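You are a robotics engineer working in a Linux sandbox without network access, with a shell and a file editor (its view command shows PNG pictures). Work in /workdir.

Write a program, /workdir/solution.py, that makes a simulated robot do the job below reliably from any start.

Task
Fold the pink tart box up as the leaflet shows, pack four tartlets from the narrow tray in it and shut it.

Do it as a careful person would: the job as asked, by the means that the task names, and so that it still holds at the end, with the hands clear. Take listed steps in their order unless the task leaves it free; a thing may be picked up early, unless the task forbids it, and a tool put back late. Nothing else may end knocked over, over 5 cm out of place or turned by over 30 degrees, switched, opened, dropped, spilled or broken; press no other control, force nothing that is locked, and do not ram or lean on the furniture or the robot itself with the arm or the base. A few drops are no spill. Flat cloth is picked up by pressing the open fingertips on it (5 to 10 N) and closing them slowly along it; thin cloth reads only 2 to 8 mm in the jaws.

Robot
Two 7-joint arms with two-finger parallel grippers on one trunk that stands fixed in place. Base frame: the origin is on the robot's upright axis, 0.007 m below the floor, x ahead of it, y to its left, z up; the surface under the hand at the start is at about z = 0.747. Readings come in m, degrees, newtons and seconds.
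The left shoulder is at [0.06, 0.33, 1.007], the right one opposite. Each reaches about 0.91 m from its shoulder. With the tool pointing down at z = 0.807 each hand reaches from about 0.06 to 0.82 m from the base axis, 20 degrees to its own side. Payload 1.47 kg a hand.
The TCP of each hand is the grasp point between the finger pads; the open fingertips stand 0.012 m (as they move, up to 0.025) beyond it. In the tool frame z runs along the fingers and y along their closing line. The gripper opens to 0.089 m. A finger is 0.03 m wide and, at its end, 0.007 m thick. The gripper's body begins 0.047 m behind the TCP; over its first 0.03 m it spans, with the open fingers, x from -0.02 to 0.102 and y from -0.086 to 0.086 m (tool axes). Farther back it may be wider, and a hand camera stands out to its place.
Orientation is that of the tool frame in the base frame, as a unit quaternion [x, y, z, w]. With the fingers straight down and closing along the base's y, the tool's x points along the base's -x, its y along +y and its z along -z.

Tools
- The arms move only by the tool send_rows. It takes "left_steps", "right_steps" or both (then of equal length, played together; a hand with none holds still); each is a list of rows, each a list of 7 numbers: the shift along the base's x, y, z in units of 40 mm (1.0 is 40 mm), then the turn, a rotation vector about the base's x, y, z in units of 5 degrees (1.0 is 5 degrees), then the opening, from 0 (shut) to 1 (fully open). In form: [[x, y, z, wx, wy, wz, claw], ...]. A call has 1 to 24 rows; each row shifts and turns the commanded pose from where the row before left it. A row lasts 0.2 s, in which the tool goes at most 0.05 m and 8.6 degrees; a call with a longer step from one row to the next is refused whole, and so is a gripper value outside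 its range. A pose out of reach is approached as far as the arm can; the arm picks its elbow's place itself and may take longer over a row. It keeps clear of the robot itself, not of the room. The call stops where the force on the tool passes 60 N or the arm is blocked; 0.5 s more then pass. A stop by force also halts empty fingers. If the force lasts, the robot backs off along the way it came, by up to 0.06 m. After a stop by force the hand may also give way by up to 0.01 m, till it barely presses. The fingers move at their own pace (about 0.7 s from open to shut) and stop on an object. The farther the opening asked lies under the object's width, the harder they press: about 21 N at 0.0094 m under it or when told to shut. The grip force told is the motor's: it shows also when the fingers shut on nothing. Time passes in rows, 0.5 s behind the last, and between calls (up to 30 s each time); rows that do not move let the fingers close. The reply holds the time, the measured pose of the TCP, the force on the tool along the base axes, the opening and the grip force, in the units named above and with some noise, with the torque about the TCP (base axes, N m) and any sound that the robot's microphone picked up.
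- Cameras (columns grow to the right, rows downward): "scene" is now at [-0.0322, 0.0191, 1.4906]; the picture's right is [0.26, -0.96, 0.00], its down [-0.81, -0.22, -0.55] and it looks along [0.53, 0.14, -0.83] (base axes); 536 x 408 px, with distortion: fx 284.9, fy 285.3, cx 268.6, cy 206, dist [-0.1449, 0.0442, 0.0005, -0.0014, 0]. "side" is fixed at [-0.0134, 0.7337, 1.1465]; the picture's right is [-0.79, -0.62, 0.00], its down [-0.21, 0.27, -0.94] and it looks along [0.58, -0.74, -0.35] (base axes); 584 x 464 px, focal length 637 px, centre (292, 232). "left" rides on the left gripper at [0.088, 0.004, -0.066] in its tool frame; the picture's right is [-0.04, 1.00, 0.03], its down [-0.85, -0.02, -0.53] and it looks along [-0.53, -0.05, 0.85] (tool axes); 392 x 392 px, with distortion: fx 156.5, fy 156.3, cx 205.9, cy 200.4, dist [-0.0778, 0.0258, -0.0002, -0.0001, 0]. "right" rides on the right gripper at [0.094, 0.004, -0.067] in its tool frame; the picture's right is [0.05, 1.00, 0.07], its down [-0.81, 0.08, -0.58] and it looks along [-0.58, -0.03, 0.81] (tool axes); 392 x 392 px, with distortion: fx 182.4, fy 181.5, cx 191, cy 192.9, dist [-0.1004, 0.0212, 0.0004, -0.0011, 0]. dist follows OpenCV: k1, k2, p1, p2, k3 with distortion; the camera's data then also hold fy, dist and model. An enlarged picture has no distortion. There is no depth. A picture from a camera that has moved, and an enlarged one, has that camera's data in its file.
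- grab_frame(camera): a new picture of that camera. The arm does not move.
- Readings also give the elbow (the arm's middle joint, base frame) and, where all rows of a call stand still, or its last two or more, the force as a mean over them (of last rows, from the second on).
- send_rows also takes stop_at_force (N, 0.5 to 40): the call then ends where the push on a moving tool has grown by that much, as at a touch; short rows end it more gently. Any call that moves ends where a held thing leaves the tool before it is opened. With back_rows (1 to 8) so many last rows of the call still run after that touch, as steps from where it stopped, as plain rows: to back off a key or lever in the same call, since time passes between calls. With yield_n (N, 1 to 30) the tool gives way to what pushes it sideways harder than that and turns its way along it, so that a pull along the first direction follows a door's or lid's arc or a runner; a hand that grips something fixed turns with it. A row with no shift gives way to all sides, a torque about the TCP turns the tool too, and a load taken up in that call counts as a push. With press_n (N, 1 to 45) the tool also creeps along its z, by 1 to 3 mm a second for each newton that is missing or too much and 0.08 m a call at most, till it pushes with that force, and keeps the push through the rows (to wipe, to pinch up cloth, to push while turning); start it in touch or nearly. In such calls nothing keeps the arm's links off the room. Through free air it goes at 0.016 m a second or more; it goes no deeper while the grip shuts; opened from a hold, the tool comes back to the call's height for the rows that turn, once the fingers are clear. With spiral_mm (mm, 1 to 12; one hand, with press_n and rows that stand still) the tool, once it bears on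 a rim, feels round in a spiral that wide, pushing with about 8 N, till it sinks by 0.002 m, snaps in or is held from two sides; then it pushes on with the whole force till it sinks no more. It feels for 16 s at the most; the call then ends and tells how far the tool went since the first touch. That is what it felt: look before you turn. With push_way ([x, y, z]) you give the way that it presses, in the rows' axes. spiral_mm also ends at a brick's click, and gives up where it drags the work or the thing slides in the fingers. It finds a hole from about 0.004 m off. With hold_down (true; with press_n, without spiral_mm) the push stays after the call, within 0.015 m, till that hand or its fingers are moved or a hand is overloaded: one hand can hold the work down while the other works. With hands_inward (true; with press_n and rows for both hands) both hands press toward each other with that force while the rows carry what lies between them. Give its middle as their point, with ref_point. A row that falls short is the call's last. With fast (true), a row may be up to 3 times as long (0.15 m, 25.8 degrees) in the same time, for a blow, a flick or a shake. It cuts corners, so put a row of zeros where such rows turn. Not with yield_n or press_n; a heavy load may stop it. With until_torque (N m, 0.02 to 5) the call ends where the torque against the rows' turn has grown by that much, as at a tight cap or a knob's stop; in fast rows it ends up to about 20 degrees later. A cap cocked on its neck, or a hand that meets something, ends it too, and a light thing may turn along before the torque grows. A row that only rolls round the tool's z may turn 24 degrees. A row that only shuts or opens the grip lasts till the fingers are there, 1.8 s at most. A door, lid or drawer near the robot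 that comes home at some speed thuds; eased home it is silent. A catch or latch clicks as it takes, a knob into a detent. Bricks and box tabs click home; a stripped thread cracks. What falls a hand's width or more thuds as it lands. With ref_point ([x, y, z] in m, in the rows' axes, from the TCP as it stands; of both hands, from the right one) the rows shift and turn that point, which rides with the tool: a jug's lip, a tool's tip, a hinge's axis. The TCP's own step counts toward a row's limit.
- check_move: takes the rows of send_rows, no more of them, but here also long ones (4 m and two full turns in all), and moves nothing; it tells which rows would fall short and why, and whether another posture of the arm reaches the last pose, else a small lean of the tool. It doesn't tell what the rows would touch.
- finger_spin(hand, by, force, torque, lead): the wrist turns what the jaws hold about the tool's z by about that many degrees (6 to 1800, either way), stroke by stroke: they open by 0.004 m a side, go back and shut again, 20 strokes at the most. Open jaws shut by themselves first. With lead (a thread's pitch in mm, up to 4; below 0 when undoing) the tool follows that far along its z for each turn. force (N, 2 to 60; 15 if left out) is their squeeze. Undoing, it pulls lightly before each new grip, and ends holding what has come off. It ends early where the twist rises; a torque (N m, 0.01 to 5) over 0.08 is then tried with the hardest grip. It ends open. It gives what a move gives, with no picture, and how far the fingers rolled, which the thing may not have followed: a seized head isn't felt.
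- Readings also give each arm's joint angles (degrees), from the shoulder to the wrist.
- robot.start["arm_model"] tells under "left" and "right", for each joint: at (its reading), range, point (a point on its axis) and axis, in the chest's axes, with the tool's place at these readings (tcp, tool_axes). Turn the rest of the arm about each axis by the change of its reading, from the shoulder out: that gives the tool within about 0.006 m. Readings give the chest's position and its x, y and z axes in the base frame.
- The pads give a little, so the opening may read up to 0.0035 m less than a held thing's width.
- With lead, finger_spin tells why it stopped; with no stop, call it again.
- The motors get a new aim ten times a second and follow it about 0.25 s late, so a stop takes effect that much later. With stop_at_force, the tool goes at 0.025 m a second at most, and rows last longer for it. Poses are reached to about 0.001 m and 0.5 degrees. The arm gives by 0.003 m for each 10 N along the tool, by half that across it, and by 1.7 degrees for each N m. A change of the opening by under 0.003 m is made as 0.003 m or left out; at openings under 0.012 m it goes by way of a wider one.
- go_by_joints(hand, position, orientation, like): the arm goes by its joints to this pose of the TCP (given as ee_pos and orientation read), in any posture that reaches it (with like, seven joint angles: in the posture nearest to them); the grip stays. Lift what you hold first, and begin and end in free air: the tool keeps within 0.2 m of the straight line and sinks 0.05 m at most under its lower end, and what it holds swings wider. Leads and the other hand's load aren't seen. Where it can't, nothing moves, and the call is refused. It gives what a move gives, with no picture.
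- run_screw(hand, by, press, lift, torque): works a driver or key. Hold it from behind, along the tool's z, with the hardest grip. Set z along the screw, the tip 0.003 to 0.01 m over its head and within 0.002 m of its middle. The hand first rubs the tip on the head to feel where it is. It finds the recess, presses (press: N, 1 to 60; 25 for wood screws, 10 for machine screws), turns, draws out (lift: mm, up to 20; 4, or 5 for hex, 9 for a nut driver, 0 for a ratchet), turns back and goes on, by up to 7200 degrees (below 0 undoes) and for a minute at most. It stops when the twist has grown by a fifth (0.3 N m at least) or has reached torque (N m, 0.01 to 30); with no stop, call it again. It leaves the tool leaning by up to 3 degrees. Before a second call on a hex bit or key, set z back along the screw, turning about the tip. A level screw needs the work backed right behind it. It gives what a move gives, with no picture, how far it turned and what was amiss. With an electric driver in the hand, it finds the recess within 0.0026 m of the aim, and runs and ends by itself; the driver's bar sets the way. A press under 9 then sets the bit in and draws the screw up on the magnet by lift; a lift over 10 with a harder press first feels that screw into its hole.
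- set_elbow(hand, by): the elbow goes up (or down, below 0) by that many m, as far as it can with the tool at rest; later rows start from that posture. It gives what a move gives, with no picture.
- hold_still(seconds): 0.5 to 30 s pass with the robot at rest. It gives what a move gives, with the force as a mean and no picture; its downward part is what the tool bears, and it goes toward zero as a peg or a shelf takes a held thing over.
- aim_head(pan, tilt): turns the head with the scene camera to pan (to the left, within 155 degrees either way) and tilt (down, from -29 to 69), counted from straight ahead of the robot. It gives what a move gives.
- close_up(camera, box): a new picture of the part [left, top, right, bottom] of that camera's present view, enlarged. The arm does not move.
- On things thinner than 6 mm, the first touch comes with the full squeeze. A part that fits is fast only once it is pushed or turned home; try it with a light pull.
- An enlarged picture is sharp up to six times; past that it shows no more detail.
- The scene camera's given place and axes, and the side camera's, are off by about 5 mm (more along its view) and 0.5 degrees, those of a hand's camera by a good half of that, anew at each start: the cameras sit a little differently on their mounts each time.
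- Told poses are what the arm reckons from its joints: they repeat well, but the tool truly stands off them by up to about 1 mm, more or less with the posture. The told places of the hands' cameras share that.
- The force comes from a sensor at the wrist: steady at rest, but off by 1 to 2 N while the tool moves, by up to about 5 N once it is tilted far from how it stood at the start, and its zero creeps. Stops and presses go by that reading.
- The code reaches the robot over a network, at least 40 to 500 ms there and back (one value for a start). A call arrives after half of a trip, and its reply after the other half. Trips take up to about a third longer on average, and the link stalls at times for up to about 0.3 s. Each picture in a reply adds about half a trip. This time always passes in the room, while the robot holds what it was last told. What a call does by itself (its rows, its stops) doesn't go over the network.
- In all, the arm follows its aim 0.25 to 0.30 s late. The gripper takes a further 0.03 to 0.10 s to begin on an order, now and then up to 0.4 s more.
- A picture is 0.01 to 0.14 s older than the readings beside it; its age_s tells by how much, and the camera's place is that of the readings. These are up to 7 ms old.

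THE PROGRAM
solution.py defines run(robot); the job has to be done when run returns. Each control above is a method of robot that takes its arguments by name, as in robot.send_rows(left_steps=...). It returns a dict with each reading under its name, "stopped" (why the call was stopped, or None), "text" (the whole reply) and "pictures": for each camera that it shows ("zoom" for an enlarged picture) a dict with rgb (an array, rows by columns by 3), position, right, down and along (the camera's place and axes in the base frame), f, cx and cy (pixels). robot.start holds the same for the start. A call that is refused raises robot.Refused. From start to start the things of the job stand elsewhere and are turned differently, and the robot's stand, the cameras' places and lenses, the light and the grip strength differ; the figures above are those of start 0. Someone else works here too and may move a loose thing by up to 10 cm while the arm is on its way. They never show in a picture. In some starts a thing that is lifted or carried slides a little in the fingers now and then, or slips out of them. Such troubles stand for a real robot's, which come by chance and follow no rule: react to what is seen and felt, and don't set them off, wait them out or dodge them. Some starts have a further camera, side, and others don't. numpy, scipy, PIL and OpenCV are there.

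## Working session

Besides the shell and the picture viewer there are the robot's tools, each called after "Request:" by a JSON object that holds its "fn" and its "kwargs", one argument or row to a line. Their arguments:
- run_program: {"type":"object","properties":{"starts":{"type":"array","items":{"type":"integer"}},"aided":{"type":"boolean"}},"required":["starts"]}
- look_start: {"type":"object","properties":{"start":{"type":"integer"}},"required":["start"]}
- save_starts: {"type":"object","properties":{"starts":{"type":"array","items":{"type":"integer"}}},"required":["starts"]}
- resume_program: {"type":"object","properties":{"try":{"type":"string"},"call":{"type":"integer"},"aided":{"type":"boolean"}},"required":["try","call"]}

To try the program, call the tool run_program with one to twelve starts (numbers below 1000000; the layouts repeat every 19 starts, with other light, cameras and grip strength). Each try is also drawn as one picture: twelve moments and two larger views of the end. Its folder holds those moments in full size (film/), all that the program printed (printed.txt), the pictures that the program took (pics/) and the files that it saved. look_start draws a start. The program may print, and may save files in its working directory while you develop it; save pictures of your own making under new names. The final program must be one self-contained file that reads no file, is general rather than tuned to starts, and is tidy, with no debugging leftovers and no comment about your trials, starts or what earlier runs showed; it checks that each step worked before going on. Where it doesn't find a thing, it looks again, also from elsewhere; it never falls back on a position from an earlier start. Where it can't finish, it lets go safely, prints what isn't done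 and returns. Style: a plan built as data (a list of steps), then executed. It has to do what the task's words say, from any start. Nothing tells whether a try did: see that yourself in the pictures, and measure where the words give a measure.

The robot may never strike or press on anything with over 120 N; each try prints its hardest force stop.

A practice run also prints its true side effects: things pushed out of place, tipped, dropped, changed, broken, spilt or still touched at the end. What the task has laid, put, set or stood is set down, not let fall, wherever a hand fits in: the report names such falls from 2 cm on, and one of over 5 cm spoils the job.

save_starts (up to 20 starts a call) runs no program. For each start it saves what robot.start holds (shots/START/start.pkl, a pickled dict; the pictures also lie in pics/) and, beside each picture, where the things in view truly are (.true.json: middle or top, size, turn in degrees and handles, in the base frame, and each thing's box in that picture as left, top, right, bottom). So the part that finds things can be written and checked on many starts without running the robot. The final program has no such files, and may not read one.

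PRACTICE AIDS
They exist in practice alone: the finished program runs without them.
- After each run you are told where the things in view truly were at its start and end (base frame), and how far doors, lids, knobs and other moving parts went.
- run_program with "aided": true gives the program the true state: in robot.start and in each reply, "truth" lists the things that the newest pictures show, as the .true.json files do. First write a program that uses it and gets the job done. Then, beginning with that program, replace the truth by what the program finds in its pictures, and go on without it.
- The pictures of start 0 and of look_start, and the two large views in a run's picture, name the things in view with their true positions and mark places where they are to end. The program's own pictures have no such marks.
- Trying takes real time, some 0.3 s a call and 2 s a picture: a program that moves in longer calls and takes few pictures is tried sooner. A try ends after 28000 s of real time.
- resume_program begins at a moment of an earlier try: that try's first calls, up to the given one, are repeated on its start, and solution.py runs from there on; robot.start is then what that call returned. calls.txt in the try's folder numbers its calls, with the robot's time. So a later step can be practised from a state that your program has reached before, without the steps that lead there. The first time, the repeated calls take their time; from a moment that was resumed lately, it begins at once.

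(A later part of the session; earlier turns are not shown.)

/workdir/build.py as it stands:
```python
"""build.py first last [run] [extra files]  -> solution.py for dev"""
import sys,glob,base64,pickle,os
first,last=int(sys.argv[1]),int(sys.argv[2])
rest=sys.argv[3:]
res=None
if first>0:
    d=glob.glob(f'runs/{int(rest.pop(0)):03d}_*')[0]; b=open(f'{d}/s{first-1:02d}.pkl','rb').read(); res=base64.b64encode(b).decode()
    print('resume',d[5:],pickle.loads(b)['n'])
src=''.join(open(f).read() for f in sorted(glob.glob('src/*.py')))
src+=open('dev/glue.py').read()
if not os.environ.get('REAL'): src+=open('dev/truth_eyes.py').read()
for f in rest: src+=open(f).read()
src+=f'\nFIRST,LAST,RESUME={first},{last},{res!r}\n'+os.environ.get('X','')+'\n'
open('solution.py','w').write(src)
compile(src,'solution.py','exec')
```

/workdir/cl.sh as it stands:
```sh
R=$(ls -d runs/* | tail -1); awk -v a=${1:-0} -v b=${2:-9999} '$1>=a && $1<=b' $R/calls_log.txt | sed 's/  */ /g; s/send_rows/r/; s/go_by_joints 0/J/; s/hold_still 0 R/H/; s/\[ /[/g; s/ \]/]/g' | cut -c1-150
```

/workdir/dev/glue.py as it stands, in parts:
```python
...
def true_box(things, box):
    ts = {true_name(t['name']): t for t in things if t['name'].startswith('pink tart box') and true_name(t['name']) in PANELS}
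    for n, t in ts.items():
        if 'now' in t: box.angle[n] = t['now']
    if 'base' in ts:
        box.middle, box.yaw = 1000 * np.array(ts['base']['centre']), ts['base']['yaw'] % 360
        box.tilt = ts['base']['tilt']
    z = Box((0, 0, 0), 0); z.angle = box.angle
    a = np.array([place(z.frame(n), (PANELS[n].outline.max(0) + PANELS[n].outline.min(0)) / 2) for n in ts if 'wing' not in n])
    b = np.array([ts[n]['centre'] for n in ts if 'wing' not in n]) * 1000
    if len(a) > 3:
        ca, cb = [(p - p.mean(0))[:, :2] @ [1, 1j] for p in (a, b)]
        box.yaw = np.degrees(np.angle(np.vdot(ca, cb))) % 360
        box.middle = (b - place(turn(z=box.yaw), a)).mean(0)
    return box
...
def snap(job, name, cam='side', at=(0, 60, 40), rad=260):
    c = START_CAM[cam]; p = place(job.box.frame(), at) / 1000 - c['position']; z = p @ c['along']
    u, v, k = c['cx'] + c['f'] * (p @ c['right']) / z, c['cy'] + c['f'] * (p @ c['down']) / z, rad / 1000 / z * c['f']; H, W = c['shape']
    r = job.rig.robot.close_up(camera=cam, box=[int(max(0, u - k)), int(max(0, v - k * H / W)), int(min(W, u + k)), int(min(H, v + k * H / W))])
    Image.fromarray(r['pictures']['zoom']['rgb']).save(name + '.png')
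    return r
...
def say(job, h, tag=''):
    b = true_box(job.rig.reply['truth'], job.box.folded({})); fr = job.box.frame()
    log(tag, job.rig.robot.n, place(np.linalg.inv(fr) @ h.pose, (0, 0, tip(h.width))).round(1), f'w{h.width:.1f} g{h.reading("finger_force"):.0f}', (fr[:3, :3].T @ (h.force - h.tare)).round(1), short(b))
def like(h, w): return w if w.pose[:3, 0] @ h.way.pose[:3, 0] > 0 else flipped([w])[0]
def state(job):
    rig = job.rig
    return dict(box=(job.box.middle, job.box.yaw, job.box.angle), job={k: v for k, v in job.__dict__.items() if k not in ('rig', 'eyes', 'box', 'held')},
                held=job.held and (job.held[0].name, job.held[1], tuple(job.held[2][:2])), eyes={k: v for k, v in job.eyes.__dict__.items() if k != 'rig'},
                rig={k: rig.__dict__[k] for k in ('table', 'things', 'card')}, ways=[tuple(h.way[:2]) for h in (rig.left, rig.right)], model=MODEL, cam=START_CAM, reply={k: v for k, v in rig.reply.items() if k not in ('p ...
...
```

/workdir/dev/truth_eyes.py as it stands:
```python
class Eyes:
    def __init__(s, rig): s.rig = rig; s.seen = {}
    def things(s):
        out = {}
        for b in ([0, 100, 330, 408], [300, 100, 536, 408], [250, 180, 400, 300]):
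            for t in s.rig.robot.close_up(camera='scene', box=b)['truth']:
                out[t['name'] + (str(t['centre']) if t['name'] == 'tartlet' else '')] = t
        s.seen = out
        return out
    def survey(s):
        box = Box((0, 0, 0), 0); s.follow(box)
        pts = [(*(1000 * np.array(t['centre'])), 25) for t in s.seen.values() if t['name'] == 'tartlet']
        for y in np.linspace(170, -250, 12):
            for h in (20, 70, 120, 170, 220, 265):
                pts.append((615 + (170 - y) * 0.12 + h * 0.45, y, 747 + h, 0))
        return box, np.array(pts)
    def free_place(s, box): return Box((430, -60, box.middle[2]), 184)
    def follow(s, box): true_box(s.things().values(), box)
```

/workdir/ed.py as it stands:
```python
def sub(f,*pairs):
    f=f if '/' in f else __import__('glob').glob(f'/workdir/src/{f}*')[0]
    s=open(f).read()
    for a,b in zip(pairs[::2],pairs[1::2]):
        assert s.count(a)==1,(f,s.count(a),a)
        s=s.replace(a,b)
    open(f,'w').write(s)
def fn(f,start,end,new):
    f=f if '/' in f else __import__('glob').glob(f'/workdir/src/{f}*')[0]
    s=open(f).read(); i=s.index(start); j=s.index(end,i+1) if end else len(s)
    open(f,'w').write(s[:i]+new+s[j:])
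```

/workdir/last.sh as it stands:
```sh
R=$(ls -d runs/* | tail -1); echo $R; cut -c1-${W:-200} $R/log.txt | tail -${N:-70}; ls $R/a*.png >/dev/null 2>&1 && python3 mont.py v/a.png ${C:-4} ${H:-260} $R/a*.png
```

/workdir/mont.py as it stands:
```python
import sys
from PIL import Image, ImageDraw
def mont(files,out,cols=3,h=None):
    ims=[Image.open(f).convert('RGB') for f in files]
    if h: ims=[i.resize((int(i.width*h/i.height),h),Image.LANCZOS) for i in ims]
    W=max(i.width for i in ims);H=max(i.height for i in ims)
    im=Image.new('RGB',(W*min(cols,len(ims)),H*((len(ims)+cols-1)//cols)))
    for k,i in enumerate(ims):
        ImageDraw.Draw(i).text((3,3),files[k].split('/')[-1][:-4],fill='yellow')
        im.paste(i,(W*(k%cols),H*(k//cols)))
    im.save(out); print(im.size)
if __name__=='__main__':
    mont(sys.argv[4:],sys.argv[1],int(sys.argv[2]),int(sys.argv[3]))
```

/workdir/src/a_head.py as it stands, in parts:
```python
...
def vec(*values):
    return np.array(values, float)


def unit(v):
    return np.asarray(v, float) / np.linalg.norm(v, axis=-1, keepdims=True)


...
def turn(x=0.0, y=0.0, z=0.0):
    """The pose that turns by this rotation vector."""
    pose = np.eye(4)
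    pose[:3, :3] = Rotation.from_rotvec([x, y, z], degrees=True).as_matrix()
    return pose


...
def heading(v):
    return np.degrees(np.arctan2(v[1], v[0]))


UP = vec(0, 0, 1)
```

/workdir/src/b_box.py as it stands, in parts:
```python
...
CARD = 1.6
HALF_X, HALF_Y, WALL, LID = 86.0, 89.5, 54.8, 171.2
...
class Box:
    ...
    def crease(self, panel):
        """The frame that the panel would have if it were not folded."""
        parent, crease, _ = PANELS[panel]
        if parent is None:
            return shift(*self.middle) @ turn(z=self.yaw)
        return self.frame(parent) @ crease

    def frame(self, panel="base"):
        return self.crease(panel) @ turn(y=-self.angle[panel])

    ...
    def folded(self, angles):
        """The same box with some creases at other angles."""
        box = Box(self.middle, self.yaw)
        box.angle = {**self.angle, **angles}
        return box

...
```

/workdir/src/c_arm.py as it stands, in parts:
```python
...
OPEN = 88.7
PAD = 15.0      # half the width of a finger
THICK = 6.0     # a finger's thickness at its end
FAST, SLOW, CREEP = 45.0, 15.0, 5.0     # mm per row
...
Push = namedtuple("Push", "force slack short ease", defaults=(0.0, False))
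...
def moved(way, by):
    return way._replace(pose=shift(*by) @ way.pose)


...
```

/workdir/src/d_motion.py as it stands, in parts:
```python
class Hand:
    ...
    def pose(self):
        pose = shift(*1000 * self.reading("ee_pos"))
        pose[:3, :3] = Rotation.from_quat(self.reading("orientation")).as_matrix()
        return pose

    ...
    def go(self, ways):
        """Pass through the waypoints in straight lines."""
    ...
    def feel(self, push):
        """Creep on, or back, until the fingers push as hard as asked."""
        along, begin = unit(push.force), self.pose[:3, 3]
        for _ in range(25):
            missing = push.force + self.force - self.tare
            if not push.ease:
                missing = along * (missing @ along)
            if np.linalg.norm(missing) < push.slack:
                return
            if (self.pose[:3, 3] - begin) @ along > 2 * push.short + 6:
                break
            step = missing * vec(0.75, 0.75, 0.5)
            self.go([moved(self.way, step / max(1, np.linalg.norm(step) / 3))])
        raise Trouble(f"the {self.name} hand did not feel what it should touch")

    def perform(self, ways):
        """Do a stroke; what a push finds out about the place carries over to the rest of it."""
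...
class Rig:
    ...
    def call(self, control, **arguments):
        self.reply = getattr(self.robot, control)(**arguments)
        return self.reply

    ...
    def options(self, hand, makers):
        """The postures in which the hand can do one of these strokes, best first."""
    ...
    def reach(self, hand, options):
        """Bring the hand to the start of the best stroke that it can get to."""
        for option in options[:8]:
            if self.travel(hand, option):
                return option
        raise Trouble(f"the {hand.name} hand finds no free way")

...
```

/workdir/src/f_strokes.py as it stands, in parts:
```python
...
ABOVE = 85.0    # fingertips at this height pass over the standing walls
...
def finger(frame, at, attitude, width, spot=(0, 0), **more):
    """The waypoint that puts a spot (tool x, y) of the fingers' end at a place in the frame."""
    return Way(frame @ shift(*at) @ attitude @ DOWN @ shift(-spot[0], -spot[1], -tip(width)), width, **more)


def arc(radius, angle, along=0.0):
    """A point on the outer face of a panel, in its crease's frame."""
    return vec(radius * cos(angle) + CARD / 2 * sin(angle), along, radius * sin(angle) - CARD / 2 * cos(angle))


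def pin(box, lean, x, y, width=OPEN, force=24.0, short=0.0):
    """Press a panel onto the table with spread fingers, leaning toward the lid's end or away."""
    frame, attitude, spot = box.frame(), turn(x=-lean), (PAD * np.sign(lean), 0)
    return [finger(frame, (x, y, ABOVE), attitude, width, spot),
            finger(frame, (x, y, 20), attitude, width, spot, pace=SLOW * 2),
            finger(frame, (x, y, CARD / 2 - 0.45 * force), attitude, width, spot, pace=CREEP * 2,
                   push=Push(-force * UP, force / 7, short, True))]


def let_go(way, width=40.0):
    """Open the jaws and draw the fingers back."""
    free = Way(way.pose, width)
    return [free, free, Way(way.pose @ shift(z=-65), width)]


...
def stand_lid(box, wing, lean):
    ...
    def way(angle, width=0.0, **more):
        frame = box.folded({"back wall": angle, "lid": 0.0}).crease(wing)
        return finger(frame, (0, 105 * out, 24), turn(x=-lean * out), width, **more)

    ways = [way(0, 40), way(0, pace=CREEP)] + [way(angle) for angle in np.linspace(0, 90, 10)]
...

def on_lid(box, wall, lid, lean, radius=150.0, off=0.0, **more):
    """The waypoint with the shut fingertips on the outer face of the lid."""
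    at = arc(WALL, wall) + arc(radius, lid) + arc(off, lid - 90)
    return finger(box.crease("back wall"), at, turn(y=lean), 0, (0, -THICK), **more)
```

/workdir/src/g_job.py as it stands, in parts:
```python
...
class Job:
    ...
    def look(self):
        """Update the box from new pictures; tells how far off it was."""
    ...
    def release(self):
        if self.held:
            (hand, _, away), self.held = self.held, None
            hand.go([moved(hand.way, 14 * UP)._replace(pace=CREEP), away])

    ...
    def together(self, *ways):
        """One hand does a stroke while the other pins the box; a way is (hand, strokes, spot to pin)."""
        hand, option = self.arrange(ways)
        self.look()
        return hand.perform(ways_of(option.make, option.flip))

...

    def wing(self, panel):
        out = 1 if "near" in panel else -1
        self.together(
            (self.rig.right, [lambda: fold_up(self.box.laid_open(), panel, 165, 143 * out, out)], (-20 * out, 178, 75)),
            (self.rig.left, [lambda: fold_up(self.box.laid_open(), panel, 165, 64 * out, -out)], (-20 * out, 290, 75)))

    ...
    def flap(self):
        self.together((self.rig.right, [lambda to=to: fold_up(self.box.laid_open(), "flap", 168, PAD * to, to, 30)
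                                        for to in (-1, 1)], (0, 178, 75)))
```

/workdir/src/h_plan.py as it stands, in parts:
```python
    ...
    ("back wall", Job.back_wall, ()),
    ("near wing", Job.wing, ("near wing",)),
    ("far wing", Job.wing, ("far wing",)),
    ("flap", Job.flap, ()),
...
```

```bash
cd /workdir && bash last.sh; bash cl.sh 330
```

```text
runs/041_start0
pairs 6.4 right (-30, (0, -45)) [  9.   9.  32. 135.  48.  23. -89.] [-14.  19.  -2. 117.  38.  64.  46.] gap 17.0
  STOP stopped in row 6 (left hand): the held thing left the tool; the commanded pose is now the measured one
== 14 lid t=477 real=72 call=360 [424.  -53.3 747.4] 183.6 ns=89 fs=89 nfe=90 nbe=85 ffe=90 fbe=85 fw=90 wt=88 iw=92 bw=30 l=3 nw=94 fw=90 f=98
[424.  -53.3 747.4] 183.6 ns=89 fs=89 nfe=90 nbe=85 ffe=90 fbe=85 fw=90 wt=88 iw=92 bw=30 l=3 nw=94 fw=90 f=98
(327, 260)
332 r 6 L 2.6 [435.7 -235.5 825.7] [-0.1 0.2 0.3] 74.8 [451.3 -369. 860.6] [0.1 -0.2 0.] 29.6
333 r 1 L 1.1 [436.9 -236.8 854.8] [0.4 0.4 -0.1] 74.8 [451.3 -369. 860.6] [0.2 -0.1 0.1] 29.6
334 J L 5.1 [422.5 -17.8 850.1] [0. 0.6 0.] 74.8 [451.2 -369. 860.6] [0. -0.3 0.2] 29.6
335 r 1 L 1.1 [422.5 -17.9 850.1] [0.3 0.4 0.2] 88.7 [451.2 -369. 860.6] [0. -0.3 0.1] 29.6
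336 J R 2.3 [422.5 -17.9 850.1] [0.4 0.6 0.4] 88.7 [528.6 -350.1 844.2] [0.3 -0.1 0.4] 29.6
337 r 1 R 1.1 [422.5 -17.9 850.1] [0.3 0.3 0.3] 88.7 [528.4 -349.9 844.] [0.2 -0.4 0.2] 39.6
341 r 7 L 2.8 [421.9 -15.2 765.9] [-7. 7. 25.9] 89.2 [528.1 -349.8 844.6] [0.1 -0.3 0.2] 39.6
342 r 1 L 0.9 [421.9 -15.1 766.] [-4.2 3.2 24.3] 89.2 [528.2 -349.9 844.5] [0.1 -0.3 0.2] 39.6
343 r 1 L 0.9 [421.2 -15.3 766.1] [0.2 -1.9 20.3] 89.2 [528.3 -350. 844.4] [0. -0.3 0.3] 39.6
344 r 1 L 0.9 [421.2 -15.3 766.] [-2. 2.3 26.6] 89.2 [528.2 -349.9 844.5] [0. -0.4 0.3] 39.6
345 r 1 L 0.9 [420.7 -15.4 766.] [2.2 -1.1 21.8] 89.2 [528.3 -350. 844.4] [0. -0.3 0.3] 39.6
346 r 1 L 0.9 [420.6 -15.2 766.] [-2.4 3. 26.6] 89.6 [528.1 -349.9 844.6] [0.1 -0.3 0.1] 39.6
347 r 1 L 0.9 [420.2 -15.2 766.1] [3.1 -2.9 20.8] 89.6 [528.3 -350. 844.4] [0.1 -0.4 0.3] 39.6
348 r 1 L 0.9 [420.1 -15.3 765.9] [-1.8 2.8 26.6] 89.6 [528.2 -349.9 844.5] [0.1 -0.3 0.3] 39.6
349 r 1 L 0.9 [420.1 -15.3 765.9] [1.8 -1.1 22.3] 89.6 [528.3 -349.9 844.4] [0.1 -0.3 0.3] 39.6
353 r 24 R 7.6 [419.1 -15.4 765.8] [0.7 -3.4 21.4] 89.6 [511.5 -125.7 926.2] [0.2 -1.7 -1.8] 2.0
354 r 2 R 1.1 [419. -15.4 765.8] [0.3 -2. 22.7] 89.6 [509.4 -94.6 921.3] [0.7 -1.6 -1.4] 2.0
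355 H 4.7 [419. -15.4 765.8] [-0.4 -1.5 23.] 89.6 [509.1 -93.8 921.2] [2. -1.4 -0.6] 2.0
356 r 14 R 4.7 [419.1 -15.3 765.8] [0.1 -1.4 23.1] 89.6 [518.9 -236.1 958.3] [0.3 -0.5 0.1] 39.9
361 H 6.7 [419.1 -15.2 765.8] [0. -1.1 22.9] 89.6 [518.9 -236.1 958.3] [0.2 -0.5 0.1] 39.9
```

```bash
cd /workdir && python3 - <<'E'
from ed import *
sub('d_','''        along, begin = unit(push.force), self.pose[:3, 3]
''','''        along, begin = unit(push.force), self.pose[:3, 3]
        give, step = vec(0.75, 0.75, 0.5), np.zeros(3)
''','''            step = missing * vec(0.75, 0.75, 0.5)
''','''            if missing @ step < 0:
                give *= 0.6
            step = missing * give
''')
fn('f_','def pin(','def let_go','''def pin(box, lean, x, y, width=OPEN, force=24.0, height=0.0):
    """Press the box onto the table with spread fingers, leaning toward the lid's end or away."""
    def way(z, **more):
        return finger(box.frame(), (x, y, z), turn(x=-lean), width, (PAD * np.sign(lean), 0), **more)

    return [way(ABOVE), way(height + 20, pace=SLOW * 2),
            way(height + CARD / 2 - 0.45 * force, pace=CREEP * 2, push=Push(-force * UP, 2 + force / 12, ease=True))]


''')
sub('f_','''        frame = box.folded({"back wall": angle, "lid": 0.0}).crease(wing)
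        return finger(frame, (0, 105 * out, 24), turn(x=-lean * out), width, **more)
''','''        frame = box.folded({"back wall": angle, "lid": 0.0}).frame(wing)
        return finger(frame, (24, 105 * out, 0), turn(y=90) @ turn(x=-lean * out), width, **more)
''')
E
cat > dev/x.py <<'E'
def extra(job):
    b=job.box; h=job.rig.right
    def st():
        w,l=b.angle['back wall'],b.angle['back wall']+b.angle['lid']
        first=on_lid(b,w,l,25,195,30)
        return [moved(first,40*UP),first,on_lid(b,w,l,25,150,30)]+[on_lid(b,*s,pace=SLOW) for s in ((w,l,25),(45,52,28),(60,70,32),(75,88,36),(85,105,40),(88,122,40),(88,140,40))]
    job.together((h,[st],(0,-87.2,OPEN,12,WALL)))
    say(job,h); snap(job,'a20',rad=200,at=(0,0,70))
    job.release(); job.rig.left.go([moved(job.rig.left.way,(-60,120,100))])
    say(job,h); snap(job,'a21',rad=200,at=(0,0,70))
    pickle.dump(state(job), open('s15.pkl', 'wb'))
    for i,l in enumerate((150,157,162,165,168,171,175,178,180,181,182)):
        h.go([like(h,on_lid(b,88,l,40,pace=CREEP))]); job.rig.reply['truth']=snap(job,f'a{30+i}',rad=130,at=(0,0,60))['truth']; say(job,h,l)
    job.rig.call('hold_still',seconds=6); say(job,h)
    h.go([moved(h.way,20*UP)._replace(pace=CREEP)]); say(job,h)
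    h.go([moved(h.way,40*UP)._replace(pace=CREEP)]); say(job,h)
    job.rig.call('hold_still',seconds=6); job.rig.reply['truth']=snap(job,f'a50',rad=130,at=(0,0,60))['truth']; say(job,h)
E
python3 build.py 15 14 41 dev/x.py
```

```text
resume 041_start0 360
```

Request:
{"fn": "resume_program", "kwargs": {
  "try": "041_start0",
  "call": 360,
  "aided": true
}}

```text
start 0: the program ran to its end; ended at 544 s after 50 calls; force stops 0; side effects: party box lid is still touched; picture: runs/042_start0/film.png
truly, at the start (base frame, m): pink tart box middle [0.437, -0.048, 0.748], turned -161.0 degrees; tartlet middle [0.451, 0.305, 0.762], turned 161.0 degrees; pink tart box inside top [0.437, -0.049, 0.749], turned -161.0 degrees; tartlet middle [0.525, 0.272, 0.762], turned -20.0 degrees; tartlet middle [0.379, 0.278, 0.762], turned 145.0 degrees; tartlet middle [0.593, 0.288, 0.762], turned 19.0 degrees; pump barrel middle [0.347, 0.425, 0.771], turned -139.0 degrees; pink tart box left side middle [0.544, -0.011, 0.748], turned to -0.0 degrees (shut 90.0, open 0.0); pink tart box front wall middle [0.399, 0.062, 0.748], turned to -0.0 degrees (shut 90.0, open 0.0); seal ring middle [0.29, 0.365, 0.751], turned -45.0 degrees; pink tart box left front ear middle [0.506, 0.099, 0.748], turned to -0.0 degrees (shut 90.0, open 0.0); plunger spring middle [0.455, 0.381, 0.759], turned -77.0 degrees; pink tart box wall top middle [0.389, 0.09, 0.748], turned to -0.0 degrees (shut 90.0, open 0.0); narrow tray middle [0.492, 0.284, 0.751], turned -95.0 degrees; pink tart box inner wall middle [0.38, 0.118, 0.748], turned to -0.0 degrees (shut 90.0, open 0.0); pink tart box right side middle [0.33, -0.085, 0.748], turned to -0.0 degrees (shut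 90.0, open 0.0)
truly, at the end (base frame, m): pink tart box middle [0.421, -0.037, 0.748], turned -176.0 degrees; tartlet middle [0.451, 0.305, 0.762], turned 161.0 degrees; tartlet middle [0.525, 0.272, 0.762], turned -20.0 degrees; tartlet middle [0.379, 0.278, 0.762], turned 145.0 degrees; tartlet middle [0.593, 0.288, 0.762], turned 19.0 degrees; pink tart box lid middle [0.422, -0.05, 0.832], turned to 73.2 degrees (shut 90.0, open 0.0); pink tart box lid flap middle [0.416, 0.035, 0.84], turned to 98.0 degrees (shut 90.0, open 0.0); pink tart box wall top middle [0.415, 0.05, 0.802], turned to 87.6 degrees (shut 90.0, open 0.0); pink tart box right lid wing middle [0.341, -0.045, 0.813], turned to 93.8 degrees (shut 90.0, open 0.0); pink tart box left lid wing middle [0.504, -0.033, 0.813], turned to 89.5 degrees (shut 90.0, open 0.0); pink tart box inner wall middle [0.415, 0.047, 0.775], turned to 91.6 degrees (shut 90.0, open 0.0); pink tart box front wall middle [0.415, 0.052, 0.775], turned to 89.5 degrees (shut 90.0, open 0.0); pink tart box left front ear middle [0.472, 0.054, 0.775], turned to 89.6 degrees (shut 90.0, open 0.0); pink tart box right front ear middle [0.358, 0.046, 0.775], turned to 89.6 degrees (shut 90.0, open 0.0); pink tart box left side middle [0.508, -0.031, 0.775], turned to 89.4 degrees (shut 90.0, open 0.0); pink tart box right side middle [0.335, -0.044, 0.775], turned to 89.4 degrees (shut 90.0, open 0.0)
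truly, parts that move: pink tart box left side turns from 90 (shut) to 0 (open) degrees: -0 at the start, -0 to 89.4 on the way, 89.4 at the end; pink tart box front wall turns from 90 (shut) to 0 (open) degrees: -0 at the start, -0 to 90.5 on the way, 89.5 at the end; pink tart box left front ear turns from 90 (shut) to 0 (open) degrees: -0 at the start, -0 to 89.6 on the way, 89.6 at the end; pink tart box wall top turns from 90 (shut) to 0 (open) degrees: -0 at the start, -0 to 87.6 on the way, 87.6 at the end; pink tart box inner wall turns from 90 (shut) to 0 (open) degrees: -0 at the start, -0 to 91.6 on the way, 91.6 at the end; pink tart box right side turns from 90 (shut) to 0 (open) degrees: -0 at the start, -0 to 89.5 on the way, 89.4 at the end; pink tart box lid turns from 90 (shut) to 0 (open) degrees: 0 at the start, 0 to 91.9 on the way, 73.2 at the end; pink tart box back wall turns from 90 (shut) to 0 (open) degrees: -0 at the start, -0 to 90.5 on the way, 86.3 at the end
```

```bash
cd /workdir && bash last.sh
```

```text
runs/042_start0
pairs 4.1 right (-30, (0, -87.2, 88.7, 12, 54.8)) [ 37.   3.  -1. 139.  55.  28.  81.] [-21.  -4.   0. 131.  25.  66. -37.] gap 47.0
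 379 [  0.5 -16.9 147. ] w0.0 g17 [-0.3  0.3  0.1] [420.5 -14.6 741.8] 186.6 ns=89 fs=89 nfe=90 nbe=85 ffe=90 fbe=85 fw=90 wt=88 iw=92 bw=30 l=49 nw=94 fw=90 f=98
 382 [  0.5 -16.7 147. ] w0.0 g17 [0.  0.1 0.3] [421.3 -38.6 747.5] 184.1 ns=89 fs=89 nfe=90 nbe=90 ffe=90 fbe=90 fw=90 wt=88 iw=92 bw=90 l=45 nw=94 fw=90 f=98
150 385 [ -0.1 -31.6 126.1] w0.0 g18 [0.1 0.2 0.3] [421.2 -37.6 747.7] 184.2 ns=89 fs=89 nfe=90 nbe=85 ffe=90 fbe=85 fw=90 wt=88 iw=92 bw=90 l=56 nw=94 fw=90 f=98
157 387 [ -0.1 -39.4 109.4] w0.0 g17 [0.  0.1 0.4] [419.5  -5.  735. ] 187.1 ns=89 fs=89 nfe=90 nbe=85 ffe=90 fbe=85 fw=90 wt=88 iw=92 bw=30 l=65 nw=94 fw=90 f=98
162 389 [  0.  -44.4  97. ] w0.0 g16 [ 0.2 -0.   0.4] [419.9  -7.3 732.8] 187.0 ns=89 fs=89 nfe=90 nbe=85 ffe=90 fbe=85 fw=90 wt=88 iw=92 bw=30 l=71 nw=94 fw=90 f=98
165 391 [ -0.4 -46.4  90.1] w0.0 g17 [-0.3  0.   0.5] [420.1  -8.4 731.6] 187.0 ns=89 fs=89 nfe=90 nbe=85 ffe=90 fbe=85 fw=90 wt=88 iw=92 bw=30 l=75 nw=94 fw=90 f=98
168 393 [ -0.2 -48.   81.9] w0.0 g18 [0.  0.1 0.4] [420.1 -10.  730.4] 186.7 ns=89 fs=89 nfe=90 nbe=85 ffe=90 fbe=85 fw=90 wt=88 iw=92 bw=30 l=79 nw=94 fw=90 f=98
171 395 [  0.5 -49.8  75.2] w0.0 g17 [-0.2  0.2  0.1] [420.  -11.4 729.5] 186.4 ns=89 fs=89 nfe=90 nbe=85 ffe=90 fbe=85 fw=90 wt=88 iw=92 bw=30 l=82 nw=94 fw=90 f=98
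175 397 [ -0.2 -50.8  64.7] w0.0 g17 [-0.3  0.   0.3] [420.2 -13.5 728.3] 186.2 ns=89 fs=89 nfe=90 nbe=85 ffe=90 fbe=85 fw=90 wt=88 iw=92 bw=30 l=87 nw=94 fw=90 f=98
178 399 [ -0.1 -51.5  57.2] w0.0 g18 [-0.4  0.5  0.5] [420.4 -15.1 727.4] 186.2 ns=89 fs=89 nfe=90 nbe=85 ffe=90 fbe=85 fw=90 wt=88 iw=92 bw=30 l=90 nw=94 fw=90 f=98
180 401 [  0.1 -51.6  54. ] w0.0 g17 [1.9 1.3 6.6] [420.4 -15.7 727.2] 186.1 ns=89 fs=89 nfe=90 nbe=85 ffe=90 fbe=85 fw=90 wt=88 iw=92 bw=30 l=92 nw=94 fw=90 f=98
181 403 [  0.  -51.7  53.9] w0.0 g17 [ 3.9  2.4 12.2] [421.2 -37.4 747.5] 184.2 ns=89 fs=89 nfe=90 nbe=85 ffe=90 fbe=85 fw=90 wt=88 iw=92 bw=90 l=92 nw=94 fw=90 f=98
182 405 [  0.1 -51.7  53.9] w0.0 g18 [ 5.7  3.4 16.9] [421.2 -37.4 747.5] 184.2 ns=89 fs=89 nfe=90 nbe=85 ffe=90 fbe=85 fw=90 wt=88 iw=92 bw=90 l=92 nw=94 fw=90 f=98
 406 [ -0.2 -51.7  53.7] w0.0 g17 [ 5.6  3.2 16.9] [421.5 -37.2 747.6] 184.3 ns=89 fs=89 nfe=90 nbe=85 ffe=90 fbe=85 fw=90 wt=88 iw=92 bw=90 l=92 nw=94 fw=90 f=100
 407 [ -0.3 -50.6  66.6] w0.0 g17 [ 0.1 -0.3 -0.1] [421.4 -37.3 747.6] 184.2 ns=89 fs=89 nfe=90 nbe=85 ffe=90 fbe=85 fw=90 wt=88 iw=92 bw=88 l=88 nw=94 fw=90 f=98
 408 [ -0.  -51.6 106.4] w0.0 g17 [ 0.1 -0.   0.2] [421.3 -37.3 747.7] 184.2 ns=89 fs=89 nfe=90 nbe=85 ffe=90 fbe=85 fw=90 wt=88 iw=92 bw=86 l=73 nw=94 fw=90 f=98
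 410 [  0.2 -51.6 106.2] w0.0 g17 [ 0.   0.1 -0.1] [421.3 -37.3 747.7] 184.2 ns=89 fs=89 nfe=90 nbe=85 ffe=90 fbe=85 fw=90 wt=88 iw=92 bw=86 l=73 nw=94 fw=90 f=98
(1308, 1040)
```

View /workdir/v/a.png

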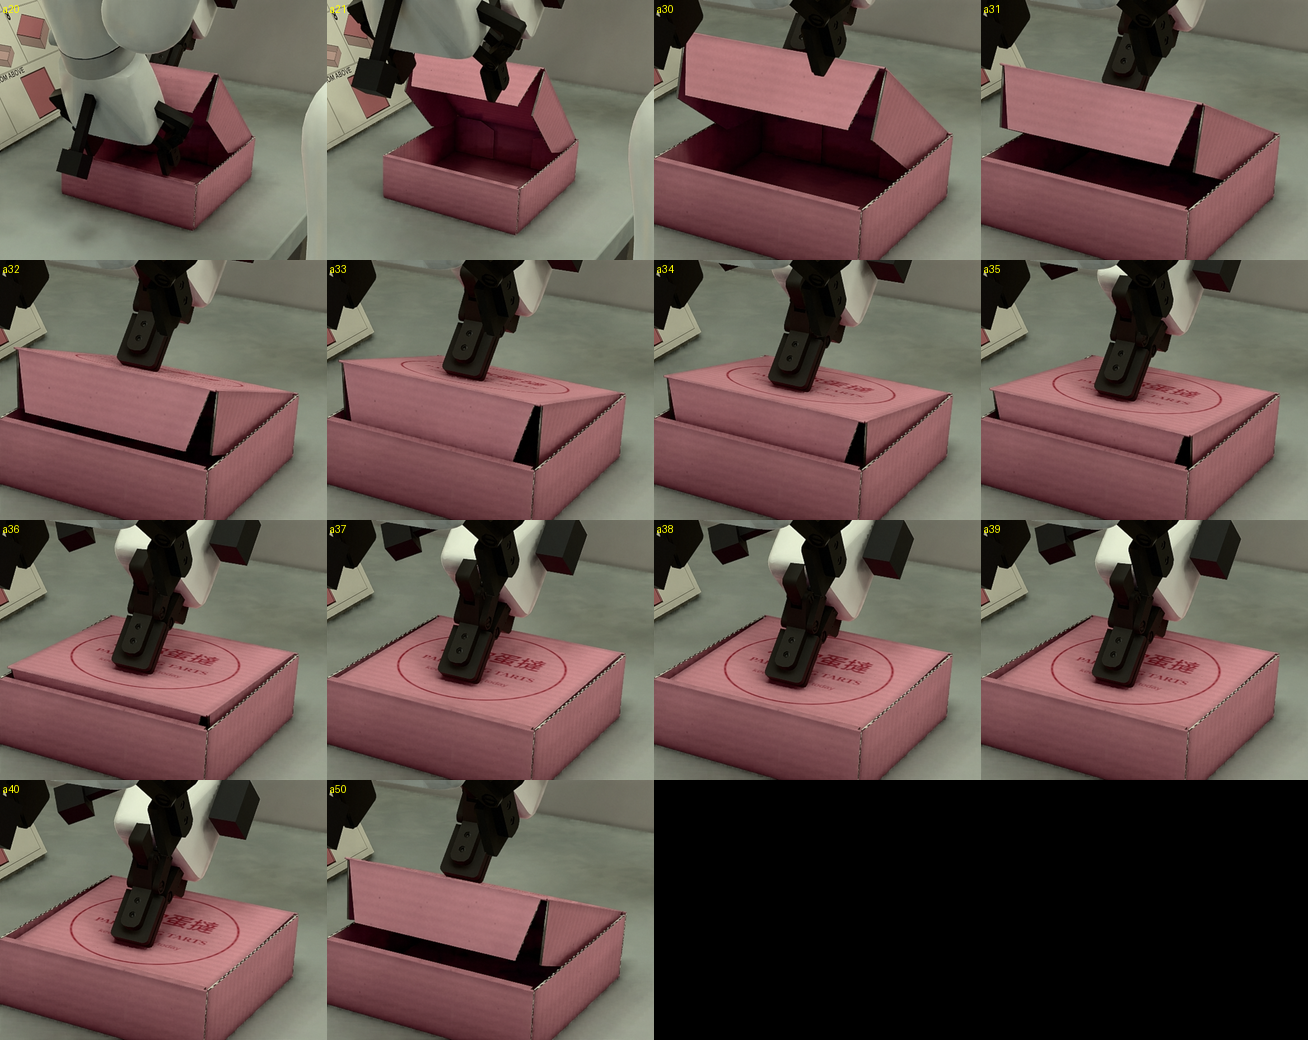

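```bash
cd /workdir && bash cl.sh 366 383
python3 - <<'E'
from ed import *
sub('g_','def wing(self, panel):','def wing(self, panel, peak):','panel, 165, 143','panel, peak, 143','panel, 165, 64','panel, peak, 64')
sub('h_','("near wing",))','("near wing", 100))','("far wing",))','("far wing", 118))')
sub('dev/glue.py','''if 'wing' not in n])
    b =''','''if 'wing' not in n and n not in ('lid', 'flap')])
    b =''',"if 'wing' not in n]) * 1000","if 'wing' not in n and n not in ('lid', 'flap')]) * 1000")
E
cat > dev/x.py <<'E'
def extra(job):
    b=job.box; h=job.rig.right
    def st():
        w,l=b.angle['back wall'],b.angle['back wall']+b.angle['lid']
        first=on_lid(b,w,l,25,195,30)
        return [moved(first,40*UP),first,on_lid(b,w,l,25,150,30)]+[on_lid(b,*s,pace=SLOW) for s in ((w,l,25),(45,52,28),(60,70,32),(75,88,36),(85,105,40),(88,122,40),(88,140,40))]
    job.together((h,[st],(0,-87.2,OPEN,12,WALL)))
    say(job,h); snap(job,'a20',rad=200,at=(0,0,70))
    job.release(); job.rig.left.go([moved(job.rig.left.way,(-60,120,160))]); job.look()
    say(job,h); snap(job,'a21',rad=200,at=(0,0,70))
    pickle.dump(state(job), open('s15.pkl', 'wb'))
    for i,l in enumerate((150,157,163,170,176,180)):
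        h.go([like(h,on_lid(b,88,l,40,pace=CREEP))]); job.rig.reply['truth']=snap(job,f'a{30+i}',rad=130,at=(0,0,60))['truth']; say(job,h,l)
        if np.linalg.norm(h.force-h.tare)>8: break
    job.rig.call('hold_still',seconds=6); say(job,h)
    h.go([moved(h.way,20*UP)._replace(pace=CREEP)]); say(job,h)
    h.go([moved(h.way,80*UP)._replace(pace=CREEP)]); say(job,h)
    for i in range(2):
        job.rig.call('hold_still',seconds=10); job.rig.reply['truth']=snap(job,f'a50',rad=130,at=(0,0,60))['truth']; say(job,h)
E
python3 build.py 11 14 37 dev/x.py
```

```text
366 J L 4.6 [418.9 26.7 909.8] [0.3 0.6 -0.2] 88.7 [519.6 -236.4 957.3] [0. -0.4 0.1] 39.9
367 r 2 L 1.1 [419.4 26.3 850.] [0.5 1. 0.3] 88.7 [519.6 -236.4 957.3] [0.3 -0.4 0.1] 39.9
368 J R 4.6 [419.3 27.1 849.8] [0.4 0.5 0.5] 88.7 [445.6 -385.3 915.7] [0.2 -0.3 0.] 39.9
369 r 1 R 1.3 [419.3 27.1 849.8] [0.4 0.4 0.2] 88.7 [444.3 -384.5 915.9] [-0.1 -0.2 0.3] 0.0
373 r 5 L 2.6 [417. 27.3 820.5] [-3.5 1.2 12.1] 89.2 [444.1 -384.5 916.1] [0. -0.2 0.] 0.0
374 r 1 L 0.9 [416.8 28.3 820.6] [0.1 0.6 11.6] 89.2 [444.2 -384.5 916.] [0. -0.3 0.1] 0.0
378 r 24 R 6.1 [416.6 28.5 820.5] [0.5 -0.2 11.] 89.2 [426.8 -118.6 956.1] [0.2 -0.5 0.2] 0.0
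379 r 7 R 2.1 [416.6 28.4 820.5] [0.2 0.4 11.5] 89.2 [422. -51. 912.5] [0.3 -0.6 0.2] 0.0
381 r 4 L 1.9 [417.1 28.9 849.5] [0.3 0.6 0.1] 88.7 [422. -51.4 912.5] [0.3 -0.5 0.1] 0.0
382 r 4 L 1.6 [356.6 148.3 949.3] [0.4 -0.1 0.1] 88.7 [422. -51.2 912.5] [0. -0.4 0.4] 0.0
resume 037_start0 244
```

Request:
{"fn": "resume_program", "kwargs": {
  "try": "037_start0",
  "call": 244,
  "aided": true
}}

```text
start 0: the program ran to its end; ended at 539 s after 146 calls; force stops 0; side effects: party box flap is still touched; picture: runs/043_start0/film.png
truly, at the start (base frame, m): pink tart box middle [0.437, -0.048, 0.748], turned -161.0 degrees; tartlet middle [0.451, 0.305, 0.762], turned 161.0 degrees; pink tart box inside top [0.437, -0.049, 0.749], turned -161.0 degrees; tartlet middle [0.525, 0.272, 0.762], turned -20.0 degrees; tartlet middle [0.379, 0.278, 0.762], turned 145.0 degrees; tartlet middle [0.593, 0.288, 0.762], turned 19.0 degrees; pump barrel middle [0.347, 0.425, 0.771], turned -139.0 degrees; pink tart box left side middle [0.544, -0.011, 0.748], turned to -0.0 degrees (shut 90.0, open 0.0); pink tart box front wall middle [0.399, 0.062, 0.748], turned to -0.0 degrees (shut 90.0, open 0.0); seal ring middle [0.29, 0.365, 0.751], turned -45.0 degrees; pink tart box left front ear middle [0.506, 0.099, 0.748], turned to -0.0 degrees (shut 90.0, open 0.0); plunger spring middle [0.455, 0.381, 0.759], turned -77.0 degrees; pink tart box wall top middle [0.389, 0.09, 0.748], turned to -0.0 degrees (shut 90.0, open 0.0); narrow tray middle [0.492, 0.284, 0.751], turned -95.0 degrees; pink tart box inner wall middle [0.38, 0.118, 0.748], turned to -0.0 degrees (shut 90.0, open 0.0); pink tart box right side middle [0.33, -0.085, 0.748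], turned to -0.0 degrees (shut 90.0, open 0.0)
truly, at the end (base frame, m): pink tart box middle [0.424, -0.037, 0.748], turned -176.0 degrees; tartlet middle [0.451, 0.305, 0.762], turned 161.0 degrees; tartlet middle [0.525, 0.272, 0.762], turned -20.0 degrees; tartlet middle [0.379, 0.278, 0.762], turned 145.0 degrees; tartlet middle [0.593, 0.288, 0.762], turned 19.0 degrees; pink tart box lid flap middle [0.42, 0.01, 0.902], turned to 63.4 degrees (shut 90.0, open 0.0); pink tart box lid middle [0.427, -0.076, 0.855], turned to 66.2 degrees (shut 90.0, open 0.0); pink tart box right lid wing middle [0.324, -0.078, 0.854], turned to 14.3 degrees (shut 90.0, open 0.0); pink tart box left lid wing middle [0.529, -0.061, 0.853], turned to 16.5 degrees (shut 90.0, open 0.0); pink tart box inner wall middle [0.416, 0.069, 0.799], turned to 58.5 degrees (shut 90.0, open 0.0); pink tart box right front ear middle [0.359, 0.047, 0.776], turned to 86.4 degrees (shut 90.0, open 0.0); pink tart box wall top middle [0.414, 0.093, 0.786], turned to 54.8 degrees (shut 90.0, open 0.0); pink tart box right side middle [0.337, -0.044, 0.775], turned to 87.2 degrees (shut 90.0, open 0.0); pink tart box left side middle [0.512, -0.03, 0.775], turned to 86.1 degrees (shut 90.0, open 0.0); pink tart box front wall middle [0.415, 0.073, 0.766], turned to 40.7 degrees (shut 90.0, open 0.0); pink tart box back wall middle [0.432, -0.134, 0.774], turned to 73.6 degrees (shut 90.0, open 0.0)
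truly, parts that move: pink tart box left side turns from 90 (shut) to 0 (open) degrees: -0 at the start, -0 to 89.1 on the way, 86.1 at the end; pink tart box front wall turns from 90 (shut) to 0 (open) degrees: -0 at the start, -0 to 90.5 on the way, 40.7 at the end; pink tart box left front ear turns from 90 (shut) to 0 (open) degrees: -0 at the start, -0 to 83.9 on the way, 83.9 at the end; pink tart box wall top turns from 90 (shut) to 0 (open) degrees: -0 at the start, -0 to 87.6 on the way, 54.8 at the end; pink tart box inner wall turns from 90 (shut) to 0 (open) degrees: -0 at the start, -0 to 98.5 on the way, 58.5 at the end; pink tart box right side turns from 90 (shut) to 0 (open) degrees: -0 at the start, -0 to 89.5 on the way, 87.2 at the end; pink tart box lid flap turns from 90 (shut) to 0 (open) degrees: 35.1 at the start, 34.2 to 167.9 on the way, 63.4 at the end; pink tart box right back ear turns from 90 (shut) to 0 (open) degrees: 85.2 at the start, 85.1 to 115.1 on the way, 112.4 at the end
```

```bash
cd /workdir && H=220 bash last.sh
```

```text
runs/043_start0
pairs 3.8 left (30, (-20, 290, 75)) [-15.   6.   0. 132.  34.  58.  49.] [ 73.  40. -12.  84.  15.  44. 141.] gap 27.0
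== 11 near wing t=371 real=58 call=277 [425.9 -57.8 747.6] 184.4 ns=90 fs=89 nfe=90 nbe=85 ffe=90 fbe=84 fw=90 wt=88 iw=92 nw=58 f=35
pairs 0.7 right (-20, (20, 178, 75)) [ 56.  36.   0.  92.  16.  36. 138.] [  4.  14.  -8. 120.  19.  52.  78.] gap 39.0
  STOP stopped in row 5 (right hand): the held thing left the tool; the commanded pose is now the measured one
== 12 far wing t=410 real=115 call=307 [426.3 -58.4 747.5] 184.3 ns=90 fs=89 nfe=90 nbe=85 ffe=90 fbe=84 fw=90 wt=88 iw=92 nw=58 fw=68 f=35
pairs 4.0 right (-30, (0, 178, 75)) [ 46.  35.  10.  98.  26.  24. 126.] [-15.   8.   2. 125.   1.  62. -26.] gap 25.0
  STOP stopped in row 6 (left hand): the held thing left the tool; the commanded pose is now the measured one
== 13 flap t=437 real=154 call=330 [426.  -56.4 747.5] 184.2 ns=90 fs=89 nfe=90 nbe=85 ffe=90 fbe=84 fw=90 wt=88 iw=92 nw=58 fw=68 f=98
pairs 2.1 right (-20, (0, -45)) [ 35.   9.   6. 131.  29.  28. 111.] [-11.  39.  -5.  86.  29.  88.  68.] gap 31.0
  STOP stopped in row 6 (left hand): the held thing left the tool; the commanded pose is now the measured one
== 14 lid t=472 real=208 call=353 [425.5 -54.6 747.4] 183.9 ns=89 fs=89 nfe=90 nbe=85 ffe=90 fbe=85 fw=90 wt=88 iw=92 bw=30 nw=58 fw=68 f=98
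pairs 3.4 right (-20, (0, -87.2, 88.7, 12, 54.8)) [ 33.   5.   4. 137.  32.  29. 104.] [-41.  -3.  21. 131.  26.  65. 141.] gap 25.0
 366 [ -2.5  -9.1 162.7] w0.0 g15 [11.6 16.7 30.2] [426.2 -51.2 748.6] 184.6 ns=89 fs=89 nfe=90 nbe=85 ffe=90 fbe=85 fw=90 wt=83 iw=96 bw=30 l=40 nw=57 fw=63 f=97
 372 [  0.8  -9.9 144.3] w0.0 g17 [0.1 0.5 0.5] [424.2 -46.2 750.9] 184.4 ns=87 fs=86 nfe=90 nbe=115 ffe=90 fbe=111 fw=90 wt=88 iw=55 bw=92 l=46 nw=40 fw=41 f=97
150 375 [ -0.3 -31.1 126.9] w0.0 g17 [-0.6  0.5  1.2] [424.1 -28.2 747. ] 185.1 ns=85 fs=85 nfe=86 nbe=113 ffe=90 fbe=109 fw=90 wt=50 iw=55 bw=92 l=54 nw=28 fw=28 f=97
157 377 [  0.  -39.4 110.1] w0.0 g17 [-0.1  0.7  0.9] [424.3 -38.5 747.6] 184.5 ns=84 fs=84 nfe=86 nbe=113 ffe=90 fbe=109 fw=51 wt=50 iw=55 bw=92 l=61 nw=19 fw=19 f=97
163 379 [  0.2 -45.   95.8] w0.0 g18 [-0.4  0.4  0.8] [424.2 -37.9 747.6] 184.5 ns=84 fs=84 nfe=86 nbe=113 ffe=90 fbe=109 fw=51 wt=50 iw=55 bw=92 l=68 nw=12 fw=12 f=97
170 381 [  0.1 -48.6  80.3] w0.0 g18 [1.7 2.4 6.5] [424.2 -37.4 749.8] 184.5 ns=84 fs=84 nfe=86 nbe=113 ffe=84 fbe=109 fw=39 wt=88 iw=59 bw=92 l=75 nw=6 fw=6 f=66
176 383 [  0.2 -50.   70.9] w0.0 g17 [ 6.4  6.2 20.5] [423.8 -37.1 749.7] 184.4 ns=85 fs=85 nfe=86 nbe=113 ffe=84 fbe=109 fw=33 wt=88 iw=61 bw=92 l=79 nw=2 fw=2 f=51
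 384 [  0.1 -50.5  62.7] w0.0 g17 [-0.1  2.1  3.3] [423.9 -36.8 749.7] 184.5 ns=87 fs=87 nfe=86 nbe=113 ffe=84 fbe=109 fw=31 wt=88 iw=62 bw=92 l=84 nw=-3 fw=-3 f=34
 385 [  0.1 -51.6  82.7] w0.0 g18 [-0.4  0.1  0.3] [424.1 -36.5 749.8] 184.6 ns=87 fs=87 nfe=86 nbe=113 ffe=84 fbe=109 fw=40 wt=88 iw=58 bw=92 l=76 nw=6 fw=6 f=63
 386 [  0.2 -51.1 162.4] w0.0 g17 [ 0.1  0.2 -0.1] [423.3 -24.6 745.7] 184.5 ns=87 fs=86 nfe=86 nbe=113 ffe=84 fbe=109 fw=90 wt=55 iw=58 bw=92 l=66 nw=14 fw=16 f=63
 388 [  0.2 -51.3 162.3] w0.0 g17 [ 0.1  0.1 -0.1] [424.2 -37.3 747.8] 184.6 ns=87 fs=86 nfe=86 nbe=113 ffe=90 fbe=109 fw=41 wt=55 iw=58 bw=92 l=66 nw=14 fw=16 f=63
 390 [  0.2 -51.3 162.3] w0.0 g17 [ 0.2  0.1 -0.2] [424.2 -37.3 747.8] 184.6 ns=87 fs=86 nfe=86 nbe=113 ffe=90 fbe=109 fw=41 wt=55 iw=58 bw=92 l=66 nw=14 fw=16 f=63
(1104, 660)
```

View /workdir/v/a.png

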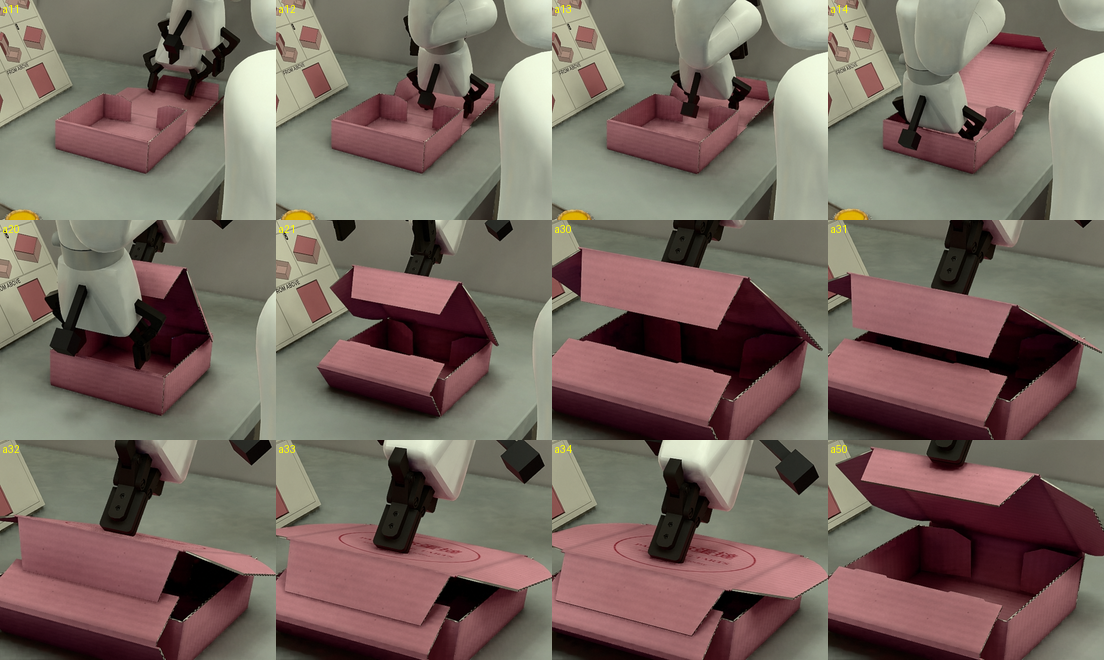

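```bash
cd /workdir
python3 - <<'E'
from ed import *
sub('g_','def wing(self, panel, peak):','def wing(self, panel):','panel, peak, 143','panel, 165, 143','panel, peak, 64','panel, 165, 64','"flap", 168','"flap", 112')
sub('h_','("near wing", 100))','("near wing",))','("far wing", 118))','("far wing",))')
fn('f_','def on_lid',None,'''def on_lid(box, slope, off=0.0, **more):
    """The waypoint with one fingertip on the lid and the other behind the back wall."""
    behind = arc(36, 90) + vec(1 + off, 0, 0)
    x, _, z = arc(WALL, 90) + arc(68, slope) - behind
    width = np.hypot(x, z)
    return finger(box.crease("back wall"), behind, turn(y=heading((-x, z))), width, (0, width / 2), **more)


def swing_lid(box):
    """Get the fingers behind the raised lid and lead it over until it hangs above the box."""
    def way(wall, slope, lean, radius=150.0, width=0.0, off=0.0, pace=SLOW):
        at = arc(WALL, wall) + arc(radius, slope) + arc(off, slope - 90)
        return finger(box.crease("back wall"), at, turn(y=lean), width, (0, -width / 2 - THICK), pace=pace)

    now = box.angle["back wall"], box.angle["back wall"] + box.angle["lid"]
    ways = [moved(way(*now, 25, 195, off=30), 40 * UP), way(*now, 25, 195, off=30), way(*now, 25, off=30)]
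    ways += [way(*state) for state in np.linspace((*now, 25), (86, 105, 40), 5)]
    return ways + [way(89, 120, 40), way(89, 138, 40, 140, 40), way(89, 152, 38, 120, 80),
                   on_lid(box, 156, 5, pace=SLOW), on_lid(box, 157, pace=CREEP)]


def at_front(box, y, z, **more):
    """The waypoint with the side of the shut fingers facing the front of the box."""
    return finger(box.frame(), (0, y, z), turn(x=15), 0, (PAD, 0), **more)


''')
E
cat > dev/x.py <<'E'
def extra(job):
    b=job.box; rig=job.rig; R,L=rig.right,rig.left; k=[20]
    def S(h,tag=''):
        k[0]+=1; rig.reply['truth']=snap(job,f'a{k[0]}',rad=150,at=(0,-10,70))['truth']; say(job,h,f'{k[0]} {h.name} {tag}')
    job.release()
    rig.reach(L,rig.options(L,[lambda:[at_front(b,-105,ABOVE),at_front(b,-93,25),at_front(b,-135,72),at_front(b,-76,61)]]))
    o=rig.reach(R,rig.options(R,[lambda:swing_lid(b)+[on_lid(b,180)]]))
    job.look(); L.tare=L.force
    L.go([like(L,w) for w in (at_front(b,-105,25),at_front(b,-93,25))])
    ways=[like(R,w) for w in swing_lid(b)]
    R.perform(ways[:-4]); S(R)
    L.go([like(L,w) for w in (at_front(b,-150,40),)])
    R.go(ways[-4:]); S(R)
    pickle.dump(state(job), open('s15.pkl', 'wb'))
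    for y,z in ((-120,72),(-100,71),(-88,64),(-76,61)):
        L.go([like(L,at_front(b,y,z,pace=CREEP))]); S(L)
    for l in (162,167,171):
        R.go([like(R,on_lid(b,l,pace=CREEP/2))]); S(R,l); say(job,L)
    L.go([like(L,at_front(b,-95,63,pace=CREEP)),like(L,at_front(b,-200,180))]); S(R)
    for l in (176,181,184):
        R.go([like(R,on_lid(b,l,pace=CREEP/2))]); S(R,l)
    rig.call('hold_still',seconds=4)
    R.go([like(R,on_lid(b,170,5,pace=CREEP/2))]); S(R)
    R.go([moved(R.way,80*UP)])
    for i in range(2):
        rig.call('hold_still',seconds=15); S(R)
E
python3 build.py 13 14 38 dev/x.py
```

```text
resume 038_start0 304
```

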